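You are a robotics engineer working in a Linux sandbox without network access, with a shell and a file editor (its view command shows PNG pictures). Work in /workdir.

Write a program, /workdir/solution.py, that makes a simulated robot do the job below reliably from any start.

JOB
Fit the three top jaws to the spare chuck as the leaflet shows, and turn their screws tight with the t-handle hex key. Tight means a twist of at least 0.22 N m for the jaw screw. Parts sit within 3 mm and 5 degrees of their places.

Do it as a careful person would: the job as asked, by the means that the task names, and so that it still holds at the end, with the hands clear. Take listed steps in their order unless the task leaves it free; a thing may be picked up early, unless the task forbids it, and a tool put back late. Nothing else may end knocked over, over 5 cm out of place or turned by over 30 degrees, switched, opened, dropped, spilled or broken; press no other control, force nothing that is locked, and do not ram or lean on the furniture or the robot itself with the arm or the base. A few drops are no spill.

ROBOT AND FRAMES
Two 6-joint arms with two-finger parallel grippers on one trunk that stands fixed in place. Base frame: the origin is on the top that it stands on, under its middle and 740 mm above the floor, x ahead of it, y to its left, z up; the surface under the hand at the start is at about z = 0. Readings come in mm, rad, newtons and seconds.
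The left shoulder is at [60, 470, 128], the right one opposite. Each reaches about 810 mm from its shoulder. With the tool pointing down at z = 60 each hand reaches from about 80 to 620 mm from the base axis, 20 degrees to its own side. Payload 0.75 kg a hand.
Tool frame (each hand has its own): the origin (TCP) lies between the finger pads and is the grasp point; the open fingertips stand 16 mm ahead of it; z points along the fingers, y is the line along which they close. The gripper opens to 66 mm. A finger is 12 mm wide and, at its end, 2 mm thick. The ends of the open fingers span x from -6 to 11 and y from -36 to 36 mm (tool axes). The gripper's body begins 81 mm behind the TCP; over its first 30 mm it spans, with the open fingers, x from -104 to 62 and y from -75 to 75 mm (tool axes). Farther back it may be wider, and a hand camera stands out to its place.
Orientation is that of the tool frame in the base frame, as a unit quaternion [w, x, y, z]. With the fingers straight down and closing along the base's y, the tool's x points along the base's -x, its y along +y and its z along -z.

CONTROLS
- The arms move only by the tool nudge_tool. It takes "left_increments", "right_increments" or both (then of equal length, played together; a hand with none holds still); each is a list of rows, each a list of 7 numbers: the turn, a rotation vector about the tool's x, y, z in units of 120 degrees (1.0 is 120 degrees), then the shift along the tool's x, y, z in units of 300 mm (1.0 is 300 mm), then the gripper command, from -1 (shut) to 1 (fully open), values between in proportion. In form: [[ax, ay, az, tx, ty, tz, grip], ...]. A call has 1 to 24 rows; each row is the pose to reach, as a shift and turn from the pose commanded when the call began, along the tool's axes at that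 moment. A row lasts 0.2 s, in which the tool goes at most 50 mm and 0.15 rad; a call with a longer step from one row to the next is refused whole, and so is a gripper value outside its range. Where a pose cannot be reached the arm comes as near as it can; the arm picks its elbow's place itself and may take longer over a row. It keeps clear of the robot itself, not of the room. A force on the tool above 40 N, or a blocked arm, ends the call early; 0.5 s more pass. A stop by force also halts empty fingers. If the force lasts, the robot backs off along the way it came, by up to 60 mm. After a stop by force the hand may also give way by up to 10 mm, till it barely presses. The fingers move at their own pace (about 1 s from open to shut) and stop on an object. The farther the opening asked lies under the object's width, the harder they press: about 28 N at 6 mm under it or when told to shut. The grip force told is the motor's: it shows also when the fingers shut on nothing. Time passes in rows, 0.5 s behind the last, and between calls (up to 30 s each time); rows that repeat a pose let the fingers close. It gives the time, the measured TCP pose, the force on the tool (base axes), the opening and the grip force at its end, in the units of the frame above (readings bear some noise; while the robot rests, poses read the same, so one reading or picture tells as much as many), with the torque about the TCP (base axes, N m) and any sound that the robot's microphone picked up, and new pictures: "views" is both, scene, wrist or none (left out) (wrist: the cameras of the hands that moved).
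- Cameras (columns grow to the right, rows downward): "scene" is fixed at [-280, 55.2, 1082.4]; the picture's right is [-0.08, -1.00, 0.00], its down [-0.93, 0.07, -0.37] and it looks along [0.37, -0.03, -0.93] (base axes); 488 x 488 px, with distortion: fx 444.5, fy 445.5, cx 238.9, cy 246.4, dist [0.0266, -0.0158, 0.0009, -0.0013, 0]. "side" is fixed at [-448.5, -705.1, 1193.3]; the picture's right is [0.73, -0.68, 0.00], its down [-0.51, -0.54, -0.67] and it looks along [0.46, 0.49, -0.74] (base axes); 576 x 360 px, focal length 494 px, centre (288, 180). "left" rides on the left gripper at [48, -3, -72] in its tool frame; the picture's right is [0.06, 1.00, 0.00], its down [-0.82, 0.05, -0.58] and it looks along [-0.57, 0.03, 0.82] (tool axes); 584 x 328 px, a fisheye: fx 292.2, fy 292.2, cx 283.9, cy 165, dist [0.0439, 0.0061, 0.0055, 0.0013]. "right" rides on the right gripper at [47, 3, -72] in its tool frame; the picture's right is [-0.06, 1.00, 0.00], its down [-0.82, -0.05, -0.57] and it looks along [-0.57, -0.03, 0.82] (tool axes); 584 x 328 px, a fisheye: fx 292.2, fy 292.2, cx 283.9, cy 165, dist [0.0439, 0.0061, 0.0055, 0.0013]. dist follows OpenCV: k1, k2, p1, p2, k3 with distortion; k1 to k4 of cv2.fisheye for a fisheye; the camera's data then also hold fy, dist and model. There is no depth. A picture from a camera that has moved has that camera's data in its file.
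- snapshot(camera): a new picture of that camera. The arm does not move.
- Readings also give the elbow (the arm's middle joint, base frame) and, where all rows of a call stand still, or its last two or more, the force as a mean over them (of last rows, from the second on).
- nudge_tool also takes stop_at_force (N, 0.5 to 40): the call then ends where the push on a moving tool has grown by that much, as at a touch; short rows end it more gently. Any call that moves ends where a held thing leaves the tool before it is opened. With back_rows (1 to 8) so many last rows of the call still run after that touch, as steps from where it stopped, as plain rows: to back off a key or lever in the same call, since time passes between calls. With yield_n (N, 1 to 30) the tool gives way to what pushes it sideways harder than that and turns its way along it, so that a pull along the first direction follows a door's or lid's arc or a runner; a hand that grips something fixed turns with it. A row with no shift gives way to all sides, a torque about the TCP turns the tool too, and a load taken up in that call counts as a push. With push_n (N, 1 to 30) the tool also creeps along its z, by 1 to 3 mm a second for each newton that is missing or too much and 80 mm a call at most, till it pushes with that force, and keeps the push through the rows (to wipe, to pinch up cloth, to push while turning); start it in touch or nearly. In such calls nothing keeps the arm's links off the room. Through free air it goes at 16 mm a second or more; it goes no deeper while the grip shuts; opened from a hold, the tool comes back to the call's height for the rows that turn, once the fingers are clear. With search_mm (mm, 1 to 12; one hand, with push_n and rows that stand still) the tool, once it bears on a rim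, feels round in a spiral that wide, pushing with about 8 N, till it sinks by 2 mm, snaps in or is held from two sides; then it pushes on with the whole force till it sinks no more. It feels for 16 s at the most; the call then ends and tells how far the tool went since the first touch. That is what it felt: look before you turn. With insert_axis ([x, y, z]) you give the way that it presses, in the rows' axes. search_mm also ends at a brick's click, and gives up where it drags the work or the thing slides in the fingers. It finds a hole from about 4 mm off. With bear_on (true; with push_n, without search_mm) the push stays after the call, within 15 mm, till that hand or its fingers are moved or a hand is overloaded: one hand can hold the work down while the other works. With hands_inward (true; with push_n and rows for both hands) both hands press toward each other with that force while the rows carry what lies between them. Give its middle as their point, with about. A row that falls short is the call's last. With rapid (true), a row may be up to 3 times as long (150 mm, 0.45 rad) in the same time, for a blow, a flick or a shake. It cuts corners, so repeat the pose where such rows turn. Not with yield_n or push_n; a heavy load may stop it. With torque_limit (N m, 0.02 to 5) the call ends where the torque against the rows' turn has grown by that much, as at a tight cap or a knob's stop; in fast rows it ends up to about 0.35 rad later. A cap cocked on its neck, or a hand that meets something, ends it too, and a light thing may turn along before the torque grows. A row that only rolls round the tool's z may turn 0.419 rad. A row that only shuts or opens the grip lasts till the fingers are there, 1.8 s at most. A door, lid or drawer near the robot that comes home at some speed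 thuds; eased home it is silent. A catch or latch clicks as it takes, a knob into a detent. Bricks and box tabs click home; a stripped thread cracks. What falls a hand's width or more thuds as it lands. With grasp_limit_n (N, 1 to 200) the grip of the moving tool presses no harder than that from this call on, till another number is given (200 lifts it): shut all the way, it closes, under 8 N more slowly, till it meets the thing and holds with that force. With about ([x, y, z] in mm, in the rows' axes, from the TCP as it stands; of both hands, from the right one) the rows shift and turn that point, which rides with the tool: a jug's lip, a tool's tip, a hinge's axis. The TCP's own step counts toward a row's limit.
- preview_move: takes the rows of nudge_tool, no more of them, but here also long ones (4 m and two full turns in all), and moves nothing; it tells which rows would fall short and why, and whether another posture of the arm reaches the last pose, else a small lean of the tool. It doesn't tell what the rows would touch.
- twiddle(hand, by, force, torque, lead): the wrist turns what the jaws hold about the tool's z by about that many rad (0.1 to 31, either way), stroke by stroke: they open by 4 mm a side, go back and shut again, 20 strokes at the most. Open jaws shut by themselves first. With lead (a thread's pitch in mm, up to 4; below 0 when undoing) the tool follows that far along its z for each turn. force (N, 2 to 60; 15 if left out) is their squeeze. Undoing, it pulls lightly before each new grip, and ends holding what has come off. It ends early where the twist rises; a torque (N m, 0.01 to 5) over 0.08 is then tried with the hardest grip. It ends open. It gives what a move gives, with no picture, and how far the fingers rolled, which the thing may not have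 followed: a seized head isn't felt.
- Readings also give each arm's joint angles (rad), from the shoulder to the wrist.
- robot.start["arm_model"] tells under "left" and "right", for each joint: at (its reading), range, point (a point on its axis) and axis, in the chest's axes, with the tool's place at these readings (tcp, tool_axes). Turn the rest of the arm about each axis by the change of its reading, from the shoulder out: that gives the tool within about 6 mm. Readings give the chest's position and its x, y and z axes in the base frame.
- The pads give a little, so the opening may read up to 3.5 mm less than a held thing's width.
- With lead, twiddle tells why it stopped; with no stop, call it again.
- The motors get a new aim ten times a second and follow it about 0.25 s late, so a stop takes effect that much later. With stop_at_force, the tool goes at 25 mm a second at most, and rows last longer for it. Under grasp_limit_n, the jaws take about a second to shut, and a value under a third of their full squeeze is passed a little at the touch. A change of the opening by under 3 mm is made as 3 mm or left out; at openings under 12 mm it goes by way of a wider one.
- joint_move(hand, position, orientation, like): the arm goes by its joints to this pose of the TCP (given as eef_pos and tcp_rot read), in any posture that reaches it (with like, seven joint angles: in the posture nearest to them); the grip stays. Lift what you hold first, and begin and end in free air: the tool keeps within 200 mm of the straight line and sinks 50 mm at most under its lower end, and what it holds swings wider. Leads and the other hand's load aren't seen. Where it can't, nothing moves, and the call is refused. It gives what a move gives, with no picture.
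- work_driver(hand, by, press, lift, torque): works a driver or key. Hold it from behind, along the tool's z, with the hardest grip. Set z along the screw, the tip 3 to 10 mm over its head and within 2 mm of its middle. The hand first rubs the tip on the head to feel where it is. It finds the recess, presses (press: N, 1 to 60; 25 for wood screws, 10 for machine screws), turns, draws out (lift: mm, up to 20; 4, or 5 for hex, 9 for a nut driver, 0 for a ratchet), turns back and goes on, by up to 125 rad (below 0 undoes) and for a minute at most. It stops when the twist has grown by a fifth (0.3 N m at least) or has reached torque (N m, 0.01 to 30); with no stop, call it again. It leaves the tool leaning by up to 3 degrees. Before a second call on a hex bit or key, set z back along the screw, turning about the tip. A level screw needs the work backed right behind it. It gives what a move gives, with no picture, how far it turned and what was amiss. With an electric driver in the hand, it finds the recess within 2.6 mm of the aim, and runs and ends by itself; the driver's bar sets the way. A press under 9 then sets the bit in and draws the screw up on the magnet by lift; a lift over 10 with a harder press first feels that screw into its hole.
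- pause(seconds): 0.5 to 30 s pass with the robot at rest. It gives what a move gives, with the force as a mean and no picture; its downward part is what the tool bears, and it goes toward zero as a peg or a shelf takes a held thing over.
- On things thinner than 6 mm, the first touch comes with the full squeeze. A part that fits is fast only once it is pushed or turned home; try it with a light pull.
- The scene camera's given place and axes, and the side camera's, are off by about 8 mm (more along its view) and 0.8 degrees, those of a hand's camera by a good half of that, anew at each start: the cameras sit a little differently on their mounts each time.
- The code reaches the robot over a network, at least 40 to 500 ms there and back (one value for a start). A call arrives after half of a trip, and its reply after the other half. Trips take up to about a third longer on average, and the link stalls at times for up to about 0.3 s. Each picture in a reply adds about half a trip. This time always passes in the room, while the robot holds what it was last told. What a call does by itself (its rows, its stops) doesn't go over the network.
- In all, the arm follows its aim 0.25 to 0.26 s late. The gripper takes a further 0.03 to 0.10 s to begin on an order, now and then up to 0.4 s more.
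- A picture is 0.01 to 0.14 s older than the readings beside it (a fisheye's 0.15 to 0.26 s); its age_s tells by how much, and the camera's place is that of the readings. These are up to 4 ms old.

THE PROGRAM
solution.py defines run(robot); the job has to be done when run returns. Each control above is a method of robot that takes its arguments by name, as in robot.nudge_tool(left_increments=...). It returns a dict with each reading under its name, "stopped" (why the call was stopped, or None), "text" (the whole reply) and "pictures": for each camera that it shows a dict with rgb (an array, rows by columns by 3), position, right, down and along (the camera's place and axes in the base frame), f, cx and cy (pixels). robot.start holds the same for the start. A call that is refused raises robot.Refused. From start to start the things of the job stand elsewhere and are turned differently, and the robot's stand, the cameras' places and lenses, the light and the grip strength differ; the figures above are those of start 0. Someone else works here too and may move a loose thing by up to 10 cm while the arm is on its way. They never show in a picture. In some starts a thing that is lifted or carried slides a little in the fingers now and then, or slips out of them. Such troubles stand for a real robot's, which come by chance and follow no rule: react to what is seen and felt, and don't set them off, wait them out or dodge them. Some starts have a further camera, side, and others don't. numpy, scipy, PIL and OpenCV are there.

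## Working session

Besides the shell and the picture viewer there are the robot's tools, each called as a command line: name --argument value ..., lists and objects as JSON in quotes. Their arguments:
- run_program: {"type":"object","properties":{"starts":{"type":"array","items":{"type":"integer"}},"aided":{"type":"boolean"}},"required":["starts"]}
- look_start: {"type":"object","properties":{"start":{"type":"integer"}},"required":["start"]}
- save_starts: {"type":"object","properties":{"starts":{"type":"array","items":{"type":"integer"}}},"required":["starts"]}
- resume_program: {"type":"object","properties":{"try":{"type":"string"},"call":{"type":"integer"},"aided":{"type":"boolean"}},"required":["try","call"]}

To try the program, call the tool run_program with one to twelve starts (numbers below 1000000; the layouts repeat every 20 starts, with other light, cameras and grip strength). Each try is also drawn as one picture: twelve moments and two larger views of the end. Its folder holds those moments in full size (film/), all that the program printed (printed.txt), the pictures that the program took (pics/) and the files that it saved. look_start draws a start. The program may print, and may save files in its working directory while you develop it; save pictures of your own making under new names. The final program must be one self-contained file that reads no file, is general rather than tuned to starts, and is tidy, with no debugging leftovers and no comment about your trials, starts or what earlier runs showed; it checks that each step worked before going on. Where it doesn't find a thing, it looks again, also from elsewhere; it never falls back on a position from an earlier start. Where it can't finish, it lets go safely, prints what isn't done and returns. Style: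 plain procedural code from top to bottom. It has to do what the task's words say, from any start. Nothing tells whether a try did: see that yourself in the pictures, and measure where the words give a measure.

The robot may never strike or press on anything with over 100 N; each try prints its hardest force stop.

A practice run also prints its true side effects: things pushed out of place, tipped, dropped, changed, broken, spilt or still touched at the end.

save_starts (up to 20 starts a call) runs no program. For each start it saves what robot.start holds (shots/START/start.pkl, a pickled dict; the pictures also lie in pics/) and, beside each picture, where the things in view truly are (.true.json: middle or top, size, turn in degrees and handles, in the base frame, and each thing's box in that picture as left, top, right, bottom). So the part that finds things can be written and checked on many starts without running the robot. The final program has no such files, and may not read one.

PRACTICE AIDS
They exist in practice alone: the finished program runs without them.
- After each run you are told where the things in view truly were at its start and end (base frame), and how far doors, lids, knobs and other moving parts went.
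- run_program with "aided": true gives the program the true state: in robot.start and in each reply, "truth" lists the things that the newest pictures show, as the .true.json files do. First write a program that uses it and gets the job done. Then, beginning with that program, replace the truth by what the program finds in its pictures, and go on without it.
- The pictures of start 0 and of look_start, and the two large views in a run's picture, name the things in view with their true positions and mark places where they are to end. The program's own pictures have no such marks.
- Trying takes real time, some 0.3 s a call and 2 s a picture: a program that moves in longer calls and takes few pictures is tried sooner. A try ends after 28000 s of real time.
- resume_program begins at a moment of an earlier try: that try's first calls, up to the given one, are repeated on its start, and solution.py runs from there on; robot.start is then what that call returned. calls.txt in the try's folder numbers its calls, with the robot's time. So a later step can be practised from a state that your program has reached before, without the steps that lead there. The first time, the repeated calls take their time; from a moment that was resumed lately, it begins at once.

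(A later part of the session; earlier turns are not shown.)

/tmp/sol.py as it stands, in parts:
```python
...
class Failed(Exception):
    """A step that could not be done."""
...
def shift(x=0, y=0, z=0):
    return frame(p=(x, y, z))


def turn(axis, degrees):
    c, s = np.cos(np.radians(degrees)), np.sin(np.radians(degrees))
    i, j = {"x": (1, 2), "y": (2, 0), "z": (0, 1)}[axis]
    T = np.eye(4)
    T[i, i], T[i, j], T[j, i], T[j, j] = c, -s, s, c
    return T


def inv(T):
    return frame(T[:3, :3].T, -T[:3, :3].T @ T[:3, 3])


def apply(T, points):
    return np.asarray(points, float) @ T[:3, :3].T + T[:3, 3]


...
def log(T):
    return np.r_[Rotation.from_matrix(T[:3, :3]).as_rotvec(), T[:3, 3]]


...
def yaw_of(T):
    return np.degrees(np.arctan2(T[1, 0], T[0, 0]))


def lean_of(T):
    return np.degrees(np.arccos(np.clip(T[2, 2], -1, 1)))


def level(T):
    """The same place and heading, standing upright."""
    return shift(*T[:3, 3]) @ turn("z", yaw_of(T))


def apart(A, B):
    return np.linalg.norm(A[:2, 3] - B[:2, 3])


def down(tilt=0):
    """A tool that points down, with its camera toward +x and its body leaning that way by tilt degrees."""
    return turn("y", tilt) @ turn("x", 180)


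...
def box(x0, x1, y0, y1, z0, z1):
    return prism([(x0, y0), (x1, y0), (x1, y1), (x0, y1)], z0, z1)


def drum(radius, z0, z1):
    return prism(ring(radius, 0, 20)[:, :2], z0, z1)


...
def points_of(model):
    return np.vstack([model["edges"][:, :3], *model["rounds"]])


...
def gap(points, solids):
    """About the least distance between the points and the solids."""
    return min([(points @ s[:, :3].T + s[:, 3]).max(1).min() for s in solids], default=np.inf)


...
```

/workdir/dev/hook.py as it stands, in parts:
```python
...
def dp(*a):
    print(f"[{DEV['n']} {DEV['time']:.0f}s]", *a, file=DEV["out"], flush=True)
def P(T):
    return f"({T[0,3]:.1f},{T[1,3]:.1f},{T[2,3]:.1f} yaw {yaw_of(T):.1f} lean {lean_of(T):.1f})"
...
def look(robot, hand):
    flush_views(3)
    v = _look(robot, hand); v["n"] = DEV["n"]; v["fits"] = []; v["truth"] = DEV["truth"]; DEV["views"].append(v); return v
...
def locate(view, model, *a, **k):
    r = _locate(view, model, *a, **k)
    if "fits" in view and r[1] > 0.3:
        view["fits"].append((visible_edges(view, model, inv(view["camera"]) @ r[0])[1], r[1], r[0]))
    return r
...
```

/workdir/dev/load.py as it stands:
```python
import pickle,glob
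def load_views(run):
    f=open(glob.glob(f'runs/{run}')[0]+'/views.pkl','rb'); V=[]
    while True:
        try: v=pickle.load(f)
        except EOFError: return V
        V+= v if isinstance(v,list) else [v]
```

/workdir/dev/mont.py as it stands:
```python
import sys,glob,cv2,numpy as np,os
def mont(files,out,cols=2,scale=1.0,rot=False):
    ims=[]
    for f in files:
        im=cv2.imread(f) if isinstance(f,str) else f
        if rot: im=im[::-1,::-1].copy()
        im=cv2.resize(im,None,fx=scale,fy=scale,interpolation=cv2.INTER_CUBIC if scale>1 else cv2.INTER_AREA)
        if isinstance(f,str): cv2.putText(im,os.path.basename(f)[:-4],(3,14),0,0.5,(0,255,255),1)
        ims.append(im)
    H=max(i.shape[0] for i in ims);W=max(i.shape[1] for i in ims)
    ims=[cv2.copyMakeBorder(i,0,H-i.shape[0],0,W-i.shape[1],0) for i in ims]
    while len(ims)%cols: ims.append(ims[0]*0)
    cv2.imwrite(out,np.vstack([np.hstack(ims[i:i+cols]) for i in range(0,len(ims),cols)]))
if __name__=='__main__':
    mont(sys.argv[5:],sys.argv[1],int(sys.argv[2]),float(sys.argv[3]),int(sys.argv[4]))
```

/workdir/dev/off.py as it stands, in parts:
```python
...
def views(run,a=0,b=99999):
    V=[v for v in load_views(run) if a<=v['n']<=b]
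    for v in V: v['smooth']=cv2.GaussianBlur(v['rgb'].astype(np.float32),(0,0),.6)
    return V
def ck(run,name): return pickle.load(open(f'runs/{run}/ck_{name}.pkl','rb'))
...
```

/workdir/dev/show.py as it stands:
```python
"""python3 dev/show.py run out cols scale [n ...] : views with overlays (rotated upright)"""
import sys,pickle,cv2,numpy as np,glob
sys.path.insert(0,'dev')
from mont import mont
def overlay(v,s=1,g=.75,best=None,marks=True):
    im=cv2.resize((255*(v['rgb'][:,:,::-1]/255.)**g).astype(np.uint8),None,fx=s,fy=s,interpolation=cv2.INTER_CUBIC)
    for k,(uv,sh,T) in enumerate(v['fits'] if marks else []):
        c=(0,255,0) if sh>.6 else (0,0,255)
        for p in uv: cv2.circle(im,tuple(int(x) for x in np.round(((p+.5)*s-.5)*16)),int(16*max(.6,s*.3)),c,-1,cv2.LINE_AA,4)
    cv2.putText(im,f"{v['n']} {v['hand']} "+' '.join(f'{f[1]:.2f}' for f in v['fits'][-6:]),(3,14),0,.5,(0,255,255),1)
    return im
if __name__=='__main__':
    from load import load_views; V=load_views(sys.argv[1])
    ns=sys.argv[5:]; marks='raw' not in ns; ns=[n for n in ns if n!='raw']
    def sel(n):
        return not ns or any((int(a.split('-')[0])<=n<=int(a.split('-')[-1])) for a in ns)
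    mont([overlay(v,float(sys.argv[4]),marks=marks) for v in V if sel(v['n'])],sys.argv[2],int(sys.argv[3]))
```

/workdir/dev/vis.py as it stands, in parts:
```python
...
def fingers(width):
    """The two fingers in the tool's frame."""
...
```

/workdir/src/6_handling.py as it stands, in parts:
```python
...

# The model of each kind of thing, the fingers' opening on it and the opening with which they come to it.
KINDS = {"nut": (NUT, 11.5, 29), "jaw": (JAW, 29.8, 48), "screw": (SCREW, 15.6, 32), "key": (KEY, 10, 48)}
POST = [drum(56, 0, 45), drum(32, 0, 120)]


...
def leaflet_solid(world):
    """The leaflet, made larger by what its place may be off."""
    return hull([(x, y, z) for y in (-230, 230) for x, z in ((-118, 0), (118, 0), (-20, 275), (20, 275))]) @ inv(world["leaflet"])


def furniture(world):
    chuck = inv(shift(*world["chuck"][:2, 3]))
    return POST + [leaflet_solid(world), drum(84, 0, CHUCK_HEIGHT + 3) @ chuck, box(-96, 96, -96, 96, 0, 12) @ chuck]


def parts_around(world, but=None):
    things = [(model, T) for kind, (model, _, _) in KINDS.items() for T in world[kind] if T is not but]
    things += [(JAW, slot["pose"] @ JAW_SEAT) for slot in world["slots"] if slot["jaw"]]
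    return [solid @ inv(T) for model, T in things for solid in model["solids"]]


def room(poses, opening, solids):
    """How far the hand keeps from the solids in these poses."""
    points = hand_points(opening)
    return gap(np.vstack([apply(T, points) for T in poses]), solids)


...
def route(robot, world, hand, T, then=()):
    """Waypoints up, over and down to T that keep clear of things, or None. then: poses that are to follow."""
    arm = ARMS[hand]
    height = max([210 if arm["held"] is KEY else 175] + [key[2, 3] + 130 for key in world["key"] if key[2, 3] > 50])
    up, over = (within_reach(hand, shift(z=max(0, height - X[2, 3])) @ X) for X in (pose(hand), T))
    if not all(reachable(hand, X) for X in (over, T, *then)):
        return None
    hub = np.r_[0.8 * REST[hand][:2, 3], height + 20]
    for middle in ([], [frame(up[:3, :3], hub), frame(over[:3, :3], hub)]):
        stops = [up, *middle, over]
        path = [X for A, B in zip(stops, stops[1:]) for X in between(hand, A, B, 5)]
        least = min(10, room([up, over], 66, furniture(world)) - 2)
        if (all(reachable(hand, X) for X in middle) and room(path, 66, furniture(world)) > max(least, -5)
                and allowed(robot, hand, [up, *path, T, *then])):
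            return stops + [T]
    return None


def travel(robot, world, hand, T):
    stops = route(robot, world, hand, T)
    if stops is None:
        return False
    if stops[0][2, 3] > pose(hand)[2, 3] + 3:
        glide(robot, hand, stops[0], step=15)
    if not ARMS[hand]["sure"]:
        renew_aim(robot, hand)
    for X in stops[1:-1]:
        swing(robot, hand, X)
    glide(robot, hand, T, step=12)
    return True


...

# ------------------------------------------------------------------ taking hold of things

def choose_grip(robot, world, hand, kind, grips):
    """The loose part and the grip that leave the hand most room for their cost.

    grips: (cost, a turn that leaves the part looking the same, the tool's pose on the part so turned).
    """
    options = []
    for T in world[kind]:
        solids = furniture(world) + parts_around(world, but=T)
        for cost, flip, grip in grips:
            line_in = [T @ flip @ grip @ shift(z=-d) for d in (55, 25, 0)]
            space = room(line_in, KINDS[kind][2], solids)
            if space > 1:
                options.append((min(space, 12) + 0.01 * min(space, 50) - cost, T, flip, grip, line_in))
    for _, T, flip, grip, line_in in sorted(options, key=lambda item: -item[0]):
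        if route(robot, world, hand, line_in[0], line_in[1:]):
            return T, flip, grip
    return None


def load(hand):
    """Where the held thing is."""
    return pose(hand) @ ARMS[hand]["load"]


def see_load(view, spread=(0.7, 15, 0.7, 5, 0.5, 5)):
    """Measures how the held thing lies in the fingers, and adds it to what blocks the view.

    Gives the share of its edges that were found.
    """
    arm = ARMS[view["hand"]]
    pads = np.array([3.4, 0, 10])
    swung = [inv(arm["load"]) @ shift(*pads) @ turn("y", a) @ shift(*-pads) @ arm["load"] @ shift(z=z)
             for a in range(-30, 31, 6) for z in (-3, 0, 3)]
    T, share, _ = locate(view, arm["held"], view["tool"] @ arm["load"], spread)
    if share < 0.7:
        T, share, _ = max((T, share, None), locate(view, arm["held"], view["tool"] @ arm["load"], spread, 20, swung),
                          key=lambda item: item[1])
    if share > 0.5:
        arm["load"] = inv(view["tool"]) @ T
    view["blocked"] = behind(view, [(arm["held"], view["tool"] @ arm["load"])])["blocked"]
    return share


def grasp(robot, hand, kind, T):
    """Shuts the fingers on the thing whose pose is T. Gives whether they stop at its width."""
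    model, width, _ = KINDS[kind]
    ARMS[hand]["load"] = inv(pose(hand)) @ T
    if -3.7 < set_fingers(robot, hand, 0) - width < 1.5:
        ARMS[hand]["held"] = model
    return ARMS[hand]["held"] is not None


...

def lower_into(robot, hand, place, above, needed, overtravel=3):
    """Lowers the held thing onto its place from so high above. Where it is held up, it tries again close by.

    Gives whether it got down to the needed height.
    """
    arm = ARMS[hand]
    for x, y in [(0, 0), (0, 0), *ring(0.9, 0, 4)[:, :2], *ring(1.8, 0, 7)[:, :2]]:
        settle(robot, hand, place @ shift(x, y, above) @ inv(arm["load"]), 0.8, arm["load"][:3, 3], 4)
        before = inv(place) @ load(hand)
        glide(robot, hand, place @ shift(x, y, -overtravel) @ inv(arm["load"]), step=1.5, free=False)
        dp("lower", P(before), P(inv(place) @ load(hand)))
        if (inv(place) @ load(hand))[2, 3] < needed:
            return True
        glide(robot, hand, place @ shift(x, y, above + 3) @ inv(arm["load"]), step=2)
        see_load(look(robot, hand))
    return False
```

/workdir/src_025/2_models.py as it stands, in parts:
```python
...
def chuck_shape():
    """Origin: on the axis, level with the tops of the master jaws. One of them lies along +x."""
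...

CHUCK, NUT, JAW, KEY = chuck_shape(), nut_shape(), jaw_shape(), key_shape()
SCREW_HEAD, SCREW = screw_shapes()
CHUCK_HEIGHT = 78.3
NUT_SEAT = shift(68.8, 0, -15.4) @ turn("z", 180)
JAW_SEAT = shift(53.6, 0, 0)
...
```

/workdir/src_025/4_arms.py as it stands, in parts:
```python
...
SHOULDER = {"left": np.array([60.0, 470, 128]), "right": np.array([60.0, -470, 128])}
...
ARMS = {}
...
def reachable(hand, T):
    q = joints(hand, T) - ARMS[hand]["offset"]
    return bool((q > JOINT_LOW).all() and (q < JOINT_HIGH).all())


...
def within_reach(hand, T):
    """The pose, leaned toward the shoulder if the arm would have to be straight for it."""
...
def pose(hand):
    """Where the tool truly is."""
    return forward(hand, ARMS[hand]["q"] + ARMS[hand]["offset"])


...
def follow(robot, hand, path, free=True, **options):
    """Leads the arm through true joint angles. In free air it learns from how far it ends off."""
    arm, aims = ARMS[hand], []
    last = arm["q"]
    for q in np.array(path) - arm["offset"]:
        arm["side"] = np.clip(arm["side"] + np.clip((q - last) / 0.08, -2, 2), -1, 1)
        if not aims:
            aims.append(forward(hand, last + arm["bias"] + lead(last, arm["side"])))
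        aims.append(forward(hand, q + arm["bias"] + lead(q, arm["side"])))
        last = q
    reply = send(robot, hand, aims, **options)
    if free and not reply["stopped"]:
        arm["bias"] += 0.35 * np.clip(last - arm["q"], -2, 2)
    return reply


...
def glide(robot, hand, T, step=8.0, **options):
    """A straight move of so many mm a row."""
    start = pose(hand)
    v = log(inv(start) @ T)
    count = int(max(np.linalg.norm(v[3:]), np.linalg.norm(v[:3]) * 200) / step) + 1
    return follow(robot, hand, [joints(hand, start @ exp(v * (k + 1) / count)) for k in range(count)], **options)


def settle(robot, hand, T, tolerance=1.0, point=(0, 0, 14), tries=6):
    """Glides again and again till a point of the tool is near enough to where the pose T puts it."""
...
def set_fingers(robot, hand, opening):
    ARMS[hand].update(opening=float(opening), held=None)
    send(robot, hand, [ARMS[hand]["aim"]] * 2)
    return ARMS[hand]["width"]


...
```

```bash
cd /workdir && cat dev/lg.py; tail -12 runs/031_start55/dev.txt | cut -c1-220; grep -n "pick" runs/031_start50/dev.txt | cut -c1-200; ls runs/031_start55
```

```text
import pickle,sys,glob,numpy as np
L=pickle.load(open(glob.glob('runs/'+sys.argv[1])[0]+'/log.pkl','rb')); h=sys.argv[2]; a,b=int(sys.argv[3]),int(sys.argv[4])
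for n,name,k,r in L:
    if a<=n<=b:
        if 'time' not in r: print(n,name,r['text'][:150] if name!='snapshot' else ''); continue
        rows=k.get(h+'_increments',[])
        extra=[l for l in r['text'].split('\n') if not l.startswith(('time','left_','right_','chest','left joints','right joints'))]
        print(n,name[:5],len(rows),{x:y for x,y in k.items() if 'incr' not in x and x!='seconds'} or '',r['time'],r[h+'_eef_pos'],'F',r[h+'_contact_force'],'w',r[h+'_width'],r[h+'_grip_force'],*extra)
    r = f(*a, **k)
  File "solution.py", line 998, in pick
    glide(robot, hand, shift(z=25 if kind == "screw" else 12) @ pose(hand), step=4)
    ~~~~~^^^^^^^^^^^^^^^^^^^^^^^^^^^^^^^^^^^^^^^^^^^^^^^^^^^^^^^^^^^^^^^^^^^^^^^^^^
  File "solution.py", line 591, in glide
    return follow(robot, hand, [joints(hand, start @ exp(v * (k + 1) / count)) for k in range(count)], **options)
  File "solution.py", line 573, in follow
    reply = send(robot, hand, aims, **options)
  File "solution.py", line 547, in send
    raise Slipped
<run_path>.Slipped

5:[100 131s] pick [('(24.0,245.5,-0.6 yaw -178.1 lean 0.0)', 11.4, '(-3.5,-0.1,25.7 yaw 0.1 lean 141.4)')]
calls.txt
ck_cal.pkl
ck_jaw0.pkl
ck_jaw1.pkl
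ck_jaw2.pkl
ck_nut0.pkl
ck_nut1.pkl
ck_nut2.pkl
ck_screw0.pkl
ck_screw1.pkl
dev.txt
film
film.png
log.pkl
pics
printed.txt
solution.py
views.pkl
```

```bash
cd /workdir && python3 - <<'E'
exec(open('dev/off.py').read())
ims=[]
for s in (40,42,44,46,47,48,49,50,52,53,55,56):
    r=f'031_start{s}'; n=ck(r,'cal')[0]
    v=views(r,n,n+12)[0]
    ims.append(cv2.resize(v['rgb'][:,:,::-1],None,fx=.75,fy=.75,interpolation=cv2.INTER_AREA))
mont(ims,'v/a.png',3)
E
```

```text
Traceback (most recent call last):
  File "<stdin>", line 5, in <module>
IndexError: list index out of range
```

```bash
cd /workdir && python3 - <<'E'
exec(open('dev/off.py').read())
ims=[]
for s in (40,42,44,46,47,48,49,50,52,53,55,56):
    r=f'031_start{s}'; n=ck(r,'cal')[0]
    v=views(r,n,n+60)[0]
    ims.append(cv2.resize(v['rgb'][:,:,::-1],None,fx=.75,fy=.75,interpolation=cv2.INTER_AREA))
mont(ims,'v/a.png',3)
E
python3 dev/lg.py 031_start55 right 640 700 | tail -8 | cut -c1-250; python3 dev/lg.py 031_start50 left 96 110 | cut -c1-250
```

```text
640 nudge 8  760.7 [34.9, -191.9, 61.0] F [0.3, -0.2, -0.8] w 0.0 20.0 stopped in row 7 (right hand): the held thing left the tool; the commanded pose is now the measured one
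96 nudge 5  127.2 [23.0, 236.8, 24.4] F [-0.8, -0.5, 0.6] w 29.0 0.0
97 nudge 2  128.6 [23.5, 237.3, 23.9] F [-2.8, 0.8, 8.1] w 11.4 32.8
98 nudge 5  130.2 [24.3, 239.2, 34.2] F [0.2, 0.4, -4.1] w 11.4 33.5
99 pause 0  131.3 [24.1, 238.9, 34.4] F [0.6, -0.3, -4.0] w 11.4 32.5
100 snapshot 
101 preview_move left hand would fall short: row 4, 5, 6, 7 (row 4: the arm would meet the robot's body; short by 32.0 mm and 0.436 rad; another posture of the arm rea
102 preview_move every row is in reach
103 nudge 11  134.2 [25.9, 238.3, 104.5] F [0.1, 0.4, -0.2] w 0.0 25.7 stopped in row 7 (left hand): the held thing left the tool; the commanded pose is now the measured one
```

View /workdir/v/a.png

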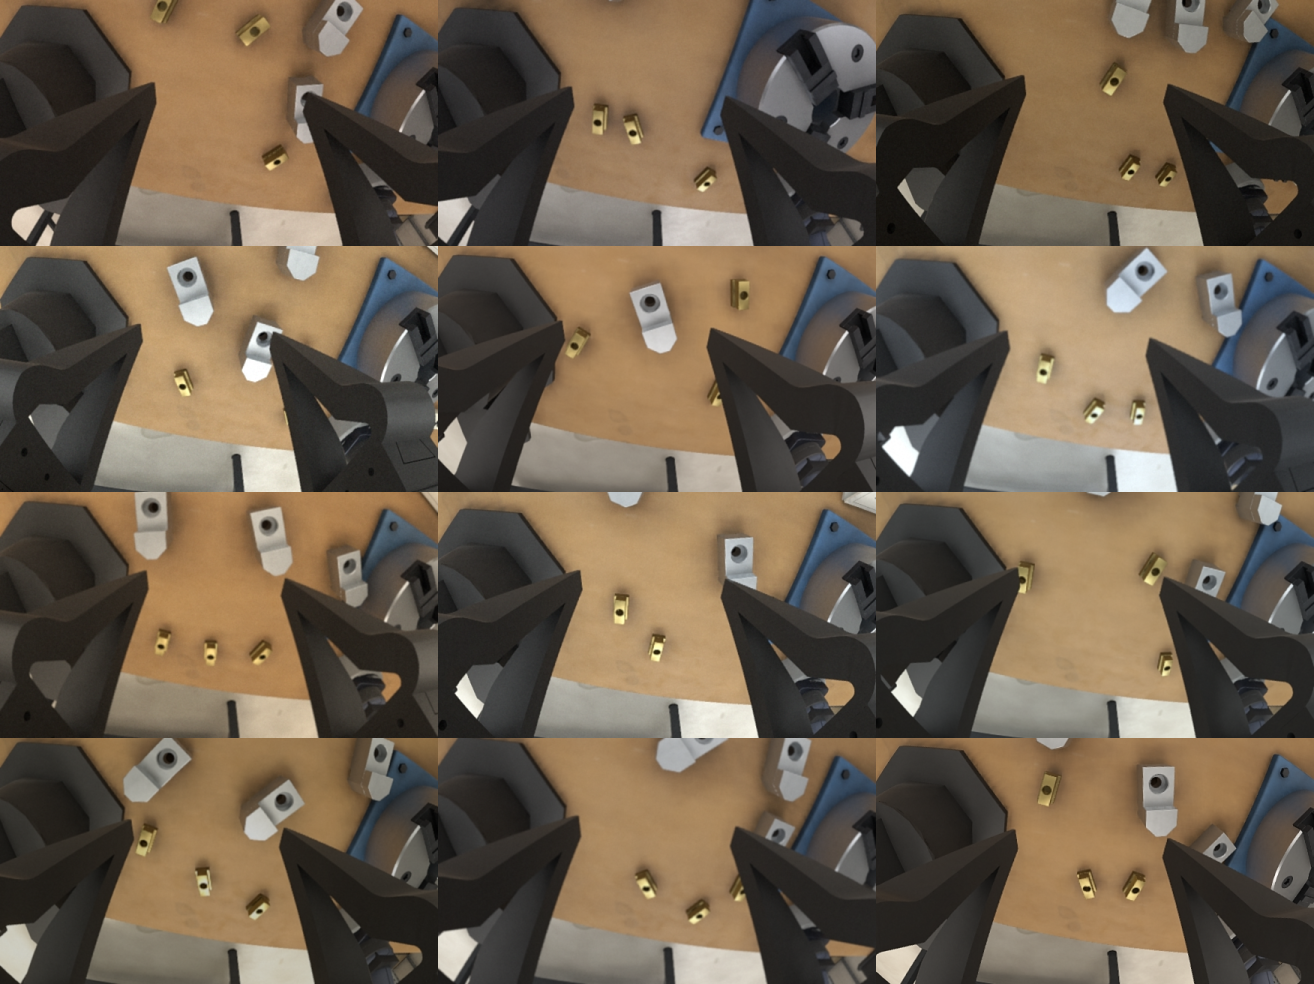

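```bash
cd /workdir && python3 dev/lg.py 031_start55 right 620 640 | grep -v preview | cut -c1-200; grep -E "choose_grip|pick|screw_grips" runs/031_start55/dev.txt | tail -8 | cut -c1-220; python3 dev/show.py 031_start55 v/a.png 2 1 620-640
```

```text
627 nudge 3  739.5 [191.9, -50.6, 174.2] F [0.0, 0.4, -2.9] w 32.4 0.2
628 nudge 15  743.1 [16.5, -197.8, 175.5] F [-1.7, 3.2, 0.9] w 32.4 0.0
629 nudge 8  745.4 [15.9, -199.5, 95.7] F [-0.4, 0.1, 3.2] w 32.4 0.1
630 pause 0  746.5 [16.0, -199.5, 94.9] F [-0.6, -0.2, 2.1] w 32.4 0.0
631 snapshot 
632 nudge 18  750.9 [26.4, -192.6, 59.9] F [0.8, -3.7, -1.2] w 32.4 0.1
633 pause 0  752.1 [26.5, -192.3, 60.0] F [1.0, -3.4, -1.0] w 32.4 0.1
634 snapshot 
635 nudge 5  754.0 [33.1, -189.8, 42.0] F [-1.1, 1.3, 2.1] w 32.4 0.0
636 nudge 2  755.0 [33.6, -189.9, 42.2] F [-2.3, 3.7, -0.4] w 32.4 0.1
637 nudge 2  756.0 [33.8, -190.2, 41.8] F [-1.7, 3.7, -1.1] w 32.4 0.1
638 nudge 2  757.0 [33.8, -190.4, 41.9] F [-1.0, 4.7, -0.2] w 32.4 0.1
639 nudge 2  758.4 [34.3, -191.2, 41.3] F [-2.1, 3.8, -0.3] w 14.9 28.9
640 nudge 8  760.7 [34.9, -191.9, 61.0] F [0.3, -0.2, -0.8] w 0.0 20.0 stopped in row 7 (right hand): the held thing left the tool; the commanded pose is now the measured one
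[553 669s] pick [('(42.6,-287.8,5.7 yaw -153.4 lean 0.0)', 15.4, '(-1.2,0.0,36.9 yaw -0.2 lean 170.3)')]
[580 692s] screw_grips [(10, -40), (8, -30), (5, -20), (3, -10), (1, 0), (1, 10), (3, 20), (5, 30), (7, 40)]
[581 692s] choose_grip ('(41.2,-241.5,5.8 yaw -150.0 lean 0.0)', 10, 0)
[595 712s] pick [('(43.1,-243.0,5.3 yaw -149.9 lean 0.0)', 15.4, '(-1.3,-0.0,36.9 yaw -0.3 lean 170.5)')]
[624 736s] screw_grips [(10, -40), (8, -30), (6, -20), (7, -10), (8, 0), (4, 10), (3, 20), (5, 30), (7, 40)]
[625 736s] choose_grip ('(42.4,-196.5,5.6 yaw -150.0 lean 0.0)', 20, 0)
    if pick(robot, world, "right", "screw", grips) is not None:
  File "solution.py", line 998, in pick
```

View /workdir/v/a.png

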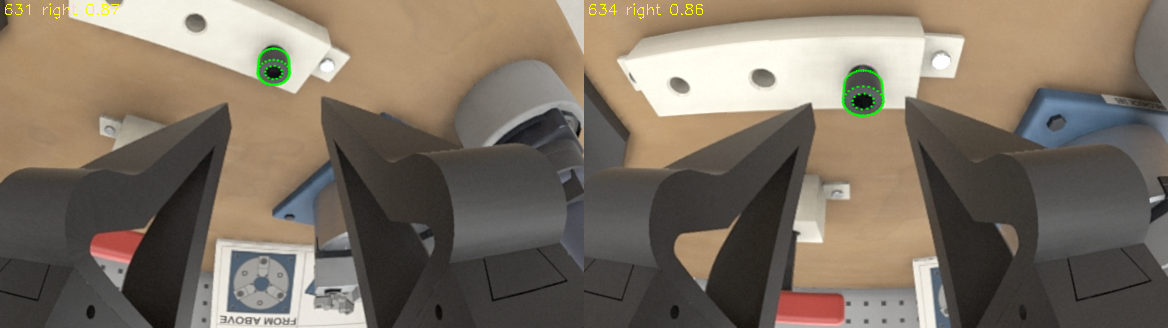

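```bash
cd /workdir && rm -rf src_031 && cp -r src src_031 && python3 - <<'E'
import re
def sub(f,a,b):
    s=open(f).read(); assert s.count(a)==1,(f,a,s.count(a)); open(f,'w').write(s.replace(a,b))

# models: rests
sub('src/2_models.py','''CHUCK, NUT, JAW, KEY = chuck_shape()''','''def laid(model, across, angle):
    """The model's pose when it is turned so and lies on the table, with its middle over the origin."""
    T = turn("y", angle) @ turn("z", across)
    points = apply(T, points_of(model))
    return shift(*-(points.min(0) + points.max(0))[:2] / 2, -points[:, 2].min()) @ T


CHUCK, NUT, JAW, KEY = chuck_shape()''')
sub('src/2_models.py','''CHUCK_HEIGHT = 78.3
''','''MODELS = {"nut": NUT, "jaw": JAW, "screw": SCREW, "key": KEY}
RESTS = {kind: [laid(MODELS[kind], *way) for way in ways] for kind, ways in (
    ("nut", [(0, 0), (90, 102.7), (0, 90), (0, 180)]),
    ("jaw", [(0, 0), (90, 90), (90, -90), (0, 90), (0, 162.2)]),
    ("screw", [(0, 81), (0, 180)]),
    ("key", [(90, 87)]))}
CHUCK_HEIGHT, FACE_HEIGHT, PLATE_HEIGHT, RACK_HEIGHT = 78.3, 70.5, 12, 25.7
''')

sub('src/4_arms.py','''    if free and not reply["stopped"]:''','''    if free and not reply["stopped"] and "out of reach" not in reply["text"]:''')

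s=open('src/6_handling.py').read()
head,tail=s.split('# ------------------------------------------------------------------ taking hold of things')
head=head.replace('''# The model of each kind of thing, the fingers' opening on it and the opening with which they come to it.
KINDS = {"nut": (NUT, 11.5, 29), "jaw": (JAW, 29.8, 48), "screw": (SCREW, 15.6, 32), "key": (KEY, 10, 48)}
POST = [drum(56, 0, 45), drum(32, 0, 120)]
''','''ROBOT = [drum(56, 0, 45), drum(32, 0, 120)] + [solid @ inv(shift(*place[:2])) for place in SHOULDER.values()
                                               for solid in (drum(112, 0, 20), drum(90, 0, 175))]
''')
head=head.replace('''    chuck = inv(shift(*world["chuck"][:2, 3]))
    return POST + [leaflet_solid(world), drum(84, 0, CHUCK_HEIGHT + 3) @ chuck, box(-96, 96, -96, 96, 0, 12) @ chuck]
''','''    chuck = inv(shift(*world["chuck"][:2, 3]))
    return (ROBOT + world["stands"] + [box(20, 84, -16, 16, -22, 3) @ inv(slot["pose"]) for slot in world["slots"]]
            + [leaflet_solid(world), drum(84, 0, FACE_HEIGHT - 2) @ chuck, box(-96, 96, -96, 96, 0, PLATE_HEIGHT - 1) @ chuck])
''')
head=head.replace('''for kind, (model, _, _) in KINDS.items() for T''','''for kind, model in MODELS.items() for T''')
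head=head.replace('''        glide(robot, hand, stops[0], step=15)
''','''        glide(robot, hand, stops[0], step=15)
    if pose(hand)[2, 3] < stops[0][2, 3] - 25:
        return False
''')
lower=tail[tail.index('def lower_into'):]
seeload=tail[tail.index('def load(hand)'):tail.index('def grasp')]
new='''# ------------------------------------------------------------------ taking hold of things
# A grip is (cost, a turn that leaves the part looking the same, the tool's pose on the part so turned, its width there).

def opening_for(width):
    return min(width + 17.5, 66)


def grip_options(world, hand, T, grips):
    """The grips that fit a part as it lies, each with a score for the room that it leaves the hand."""
    solids, options = furniture(world) + parts_around(world, but=T), []
    for cost, flip, grip, width in grips:
        line_in = [T @ flip @ grip @ shift(z=-d) for d in (55, 25, 0)]
        if lean_of(line_in[2]) > 136.5 and reachable(hand, line_in[2]):
            space = room(line_in, opening_for(width), solids)
            if space > 1:
                options.append((min(space, 12) + 0.01 * min(space, 50) - cost, T, T @ flip, grip, width))
    return options


def choose_grip(robot, world, hand, options):
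    """The best of the options that the arm can get to and lift from: (listed pose, pose, grip, width) or None."""
    for _, listed, T, grip, width in sorted(options, key=lambda item: -item[0])[:24]:
        lifts = [within_reach(hand, shift(z=z) @ T @ grip) for z in (-4, 50, 100, 150)]
        if route(robot, world, hand, T @ grip @ shift(z=-55), lifts):
            return listed, T, grip, width
    return None


'''+seeload+'''def grasp(robot, hand, kind, T, width):
    """Shuts the fingers on the thing whose pose is T. Gives whether they stop at its width."""
    ARMS[hand]["load"] = inv(pose(hand)) @ T
    if -3.7 < set_fingers(robot, hand, 0) - width < 1.5:
        ARMS[hand]["held"] = kind
    return ARMS[hand]["held"] is not None


def close_in(robot, hand, kind, T, grip):
    """Brings the open fingers round a part, looking at it anew on the way. Gives its pose, or None."""
    for distance in (20, 0, 0):
        seen = see_loose(look(robot, hand), kind, T, 40 if distance else 12)
        dp("  close", seen is not None and P(inv(T) @ seen))
        if seen is None:
            return None
        T = seen
        if distance:
            glide(robot, hand, T @ grip @ shift(z=-distance), step=6)
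        else:
            settle(robot, hand, T @ grip, 1.2, tries=3)
    return T if np.linalg.norm(log(inv(pose(hand)) @ T @ grip)[3:]) < 4 else None


def pick(robot, world, hand, kind, choice):
    """Takes a loose part and lifts it. Gives whether it is seen in the fingers."""
    listed, part, grip, width = choice
    ARMS[hand]["opening"] = opening_for(width)
    if not travel(robot, world, hand, part @ grip @ shift(z=-55)):
        return False
    world[kind] = [T for T in world[kind] if T is not listed]
    seen = close_in(robot, hand, kind, part, grip)
    if seen is not None:
        if grasp(robot, hand, kind, seen, width):
            glide(robot, hand, shift(z=25 if kind == "screw" else 12) @ pose(hand), step=4)
            if see_load(look(robot, hand)) > 0.5:
                return True
            glide(robot, hand, seen @ grip, step=4, free=False)
        set_fingers(robot, hand, opening_for(width))
    glide(robot, hand, within_reach(hand, part @ grip @ shift(z=-80)))
    world["lost"].append(part[:2, 3])
    return False


'''+lower+'''

# ------------------------------------------------------------------ parts that lie awkwardly or have fallen over

# Where each kind can be held to move it: (point, turn of the fingers' line about its z, width, cost).
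HOLDS = {"nut": [((0, 0, 13.5), 0, 11.5, 0), ((0, 0, 9), 90, 30, 0)],
         "jaw": [((-2, 0, 19), 0, 29.8, 0), ((-2, 0, 18), 90, 63, 8)],
         "screw": [((0, 0, 25), 0, 15.6, 0)]}


def best_tilt(kind, in_hand):
    """The tool's tilt at which a held part comes nearest to lying as it is wanted, and the degrees still missing."""
    wanted = lean_of(RESTS[kind][0])
    return min([(tilt, abs(lean_of(down(tilt) @ in_hand) - wanted)) for tilt in range(-38, 39, 2)], key=lambda item: item[1])


def moving_grips(kind, T):
    """Grips from above on a part as it lies. Those cost less by which it can be set down the right way up."""
    grips, floor = [], apply(T, points_of(MODELS[kind]))[:, 2].min()
    for point, across, width, cost in HOLDS[kind]:
        hold = T @ shift(*point) @ turn("z", across)
        if abs(hold[2, 1]) < 0.3:
            for heading in yaw_of(hold @ turn("z", 90)) + np.array([-90, 90]):
                for tilt in (0, 12, -12, 25, -25, 32, -32, 38, -38):
                    tool = shift(*hold[:3, 3]) @ turn("z", heading) @ down(tilt) @ shift(-3.4, 0, -10.8)
                    low = apply(tool, [(-1.5, 0, 13.8), (8.3, 0, 13.8)])[:, 2].min()
                    grip = inv(T) @ shift(z=max(0, floor + 1.5 - low)) @ tool
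                    missing = best_tilt(kind, inv(grip))[1]
                    grips.append((cost + 0.4 * max(missing - 15, 0) + 0.05 * abs(tilt), np.eye(4), grip, width))
    return grips


def put_down(robot, world, hand, grips=()):
    """Sets the held part on a free place of the table, where one of the grips will fit it."""
    arm, kind = ARMS[hand], ARMS[hand]["held"]
    tilt, missing = best_tilt(kind, arm["load"])
    points = apply(down(tilt) @ arm["load"], points_of(MODELS[kind]))
    tool = shift(*-points.mean(0)[:2], -points[:, 2].min()) @ down(tilt)
    opening, solids = opening_for(arm["width"]), furniture(world) + parts_around(world)
    spots = [(x, y * np.sign(SHOULDER[hand][1]), 5) for x in range(60, 301, 20) for y in range(130, 421, 20)]
    spots.sort(key=lambda p: 0.03 * np.hypot(p[0] - 170, abs(p[1]) - 240) - min(gap(np.array([p]), solids), 70))
    options = []
    for x, y, _ in spots[:16:3]:
        for heading in range(0, 360, 30):
            T = shift(x, y) @ turn("z", heading) @ tool
            space = room([T, T @ shift(z=-40)], opening, solids)
            if space > 4 and reachable(hand, T):
                part = level(T @ arm["load"]) if missing < 45 and kind != "screw" else T @ arm["load"]
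                later = max([option[0] for option in grip_options(world, hand, part, grips)], default=-20)
                options.append((min(space, 15) + later, T))
    for _, T in sorted(options, key=lambda item: -item[0])[:24]:
        if route(robot, world, hand, shift(z=20) @ T, [shift(z=-4) @ T]) and travel(robot, world, hand, shift(z=20) @ T):
            dp("put down", P(T @ arm["load"]), tilt, missing)
            glide(robot, hand, shift(z=-1.5) @ T, step=3, free=False)
            set_fingers(robot, hand, opening)
            glide(robot, hand, T @ shift(z=-55))
            world["lost"].append((T @ arm["load"])[:2, 3])
            return
    raise Failed(f"there is no free place to put a {kind} down")


def fetch(robot, world, hand, kind, grips):
    """Tries once to take a part by one of the grips. If none fits, it moves the part or what lies next to it instead.

    Gives whether the hand holds a part by one of the grips.
    """
    choice = choose_grip(robot, world, hand, [o for T in world[kind] for o in grip_options(world, hand, T, grips)])
    if choice:
        return pick(robot, world, hand, kind, choice)
    loose = [(apart(T, wanted), other, T) for other in HOLDS for T in world[other] for wanted in world[kind]]
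    for distance, other, T in sorted(loose, key=lambda item: item[0]):
        choice = distance < 120 and choose_grip(robot, world, hand, grip_options(world, hand, T, moving_grips(other, T)))
        if choice:
            if pick(robot, world, hand, other, choice):
                put_down(robot, world, hand, grips if other == kind else ())
            return False
    world[kind] = []
    return False
'''
new=new.replace('''    T, share, _ = locate(view, arm["held"], view["tool"] @ arm["load"], spread)''','''    T, share, _ = locate(view, model, view["tool"] @ arm["load"], spread)''').replace('locate(view, arm["held"], view','locate(view, model, view').replace('[(arm["held"], view','[(model, view').replace('''    arm = ARMS[view["hand"]]
    pads = np.array([3.4, 0, 10])''','''    arm = ARMS[view["hand"]]
    model, pads = MODELS[arm["held"]], np.array([3.4, 0, 10])''')
head=head.replace('arm["held"] is KEY','arm["held"] == "key"')
open('src/6_handling.py','w').write(head+new)
E
grep -n "KINDS" src/*.py dev/hook.py
```

```text
src/9_key.py:17:        arm["opening"] = KINDS["key"][2]
src/9_key.py:38:            set_fingers(robot, hand, KINDS["key"][2])
dev/hook.py:47:        if a.get("held"): a["held"] = min((k[0] for k in KINDS.values()), key=lambda m: abs(len(points_of(m)) - len(points_of(a["held"]))))
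```

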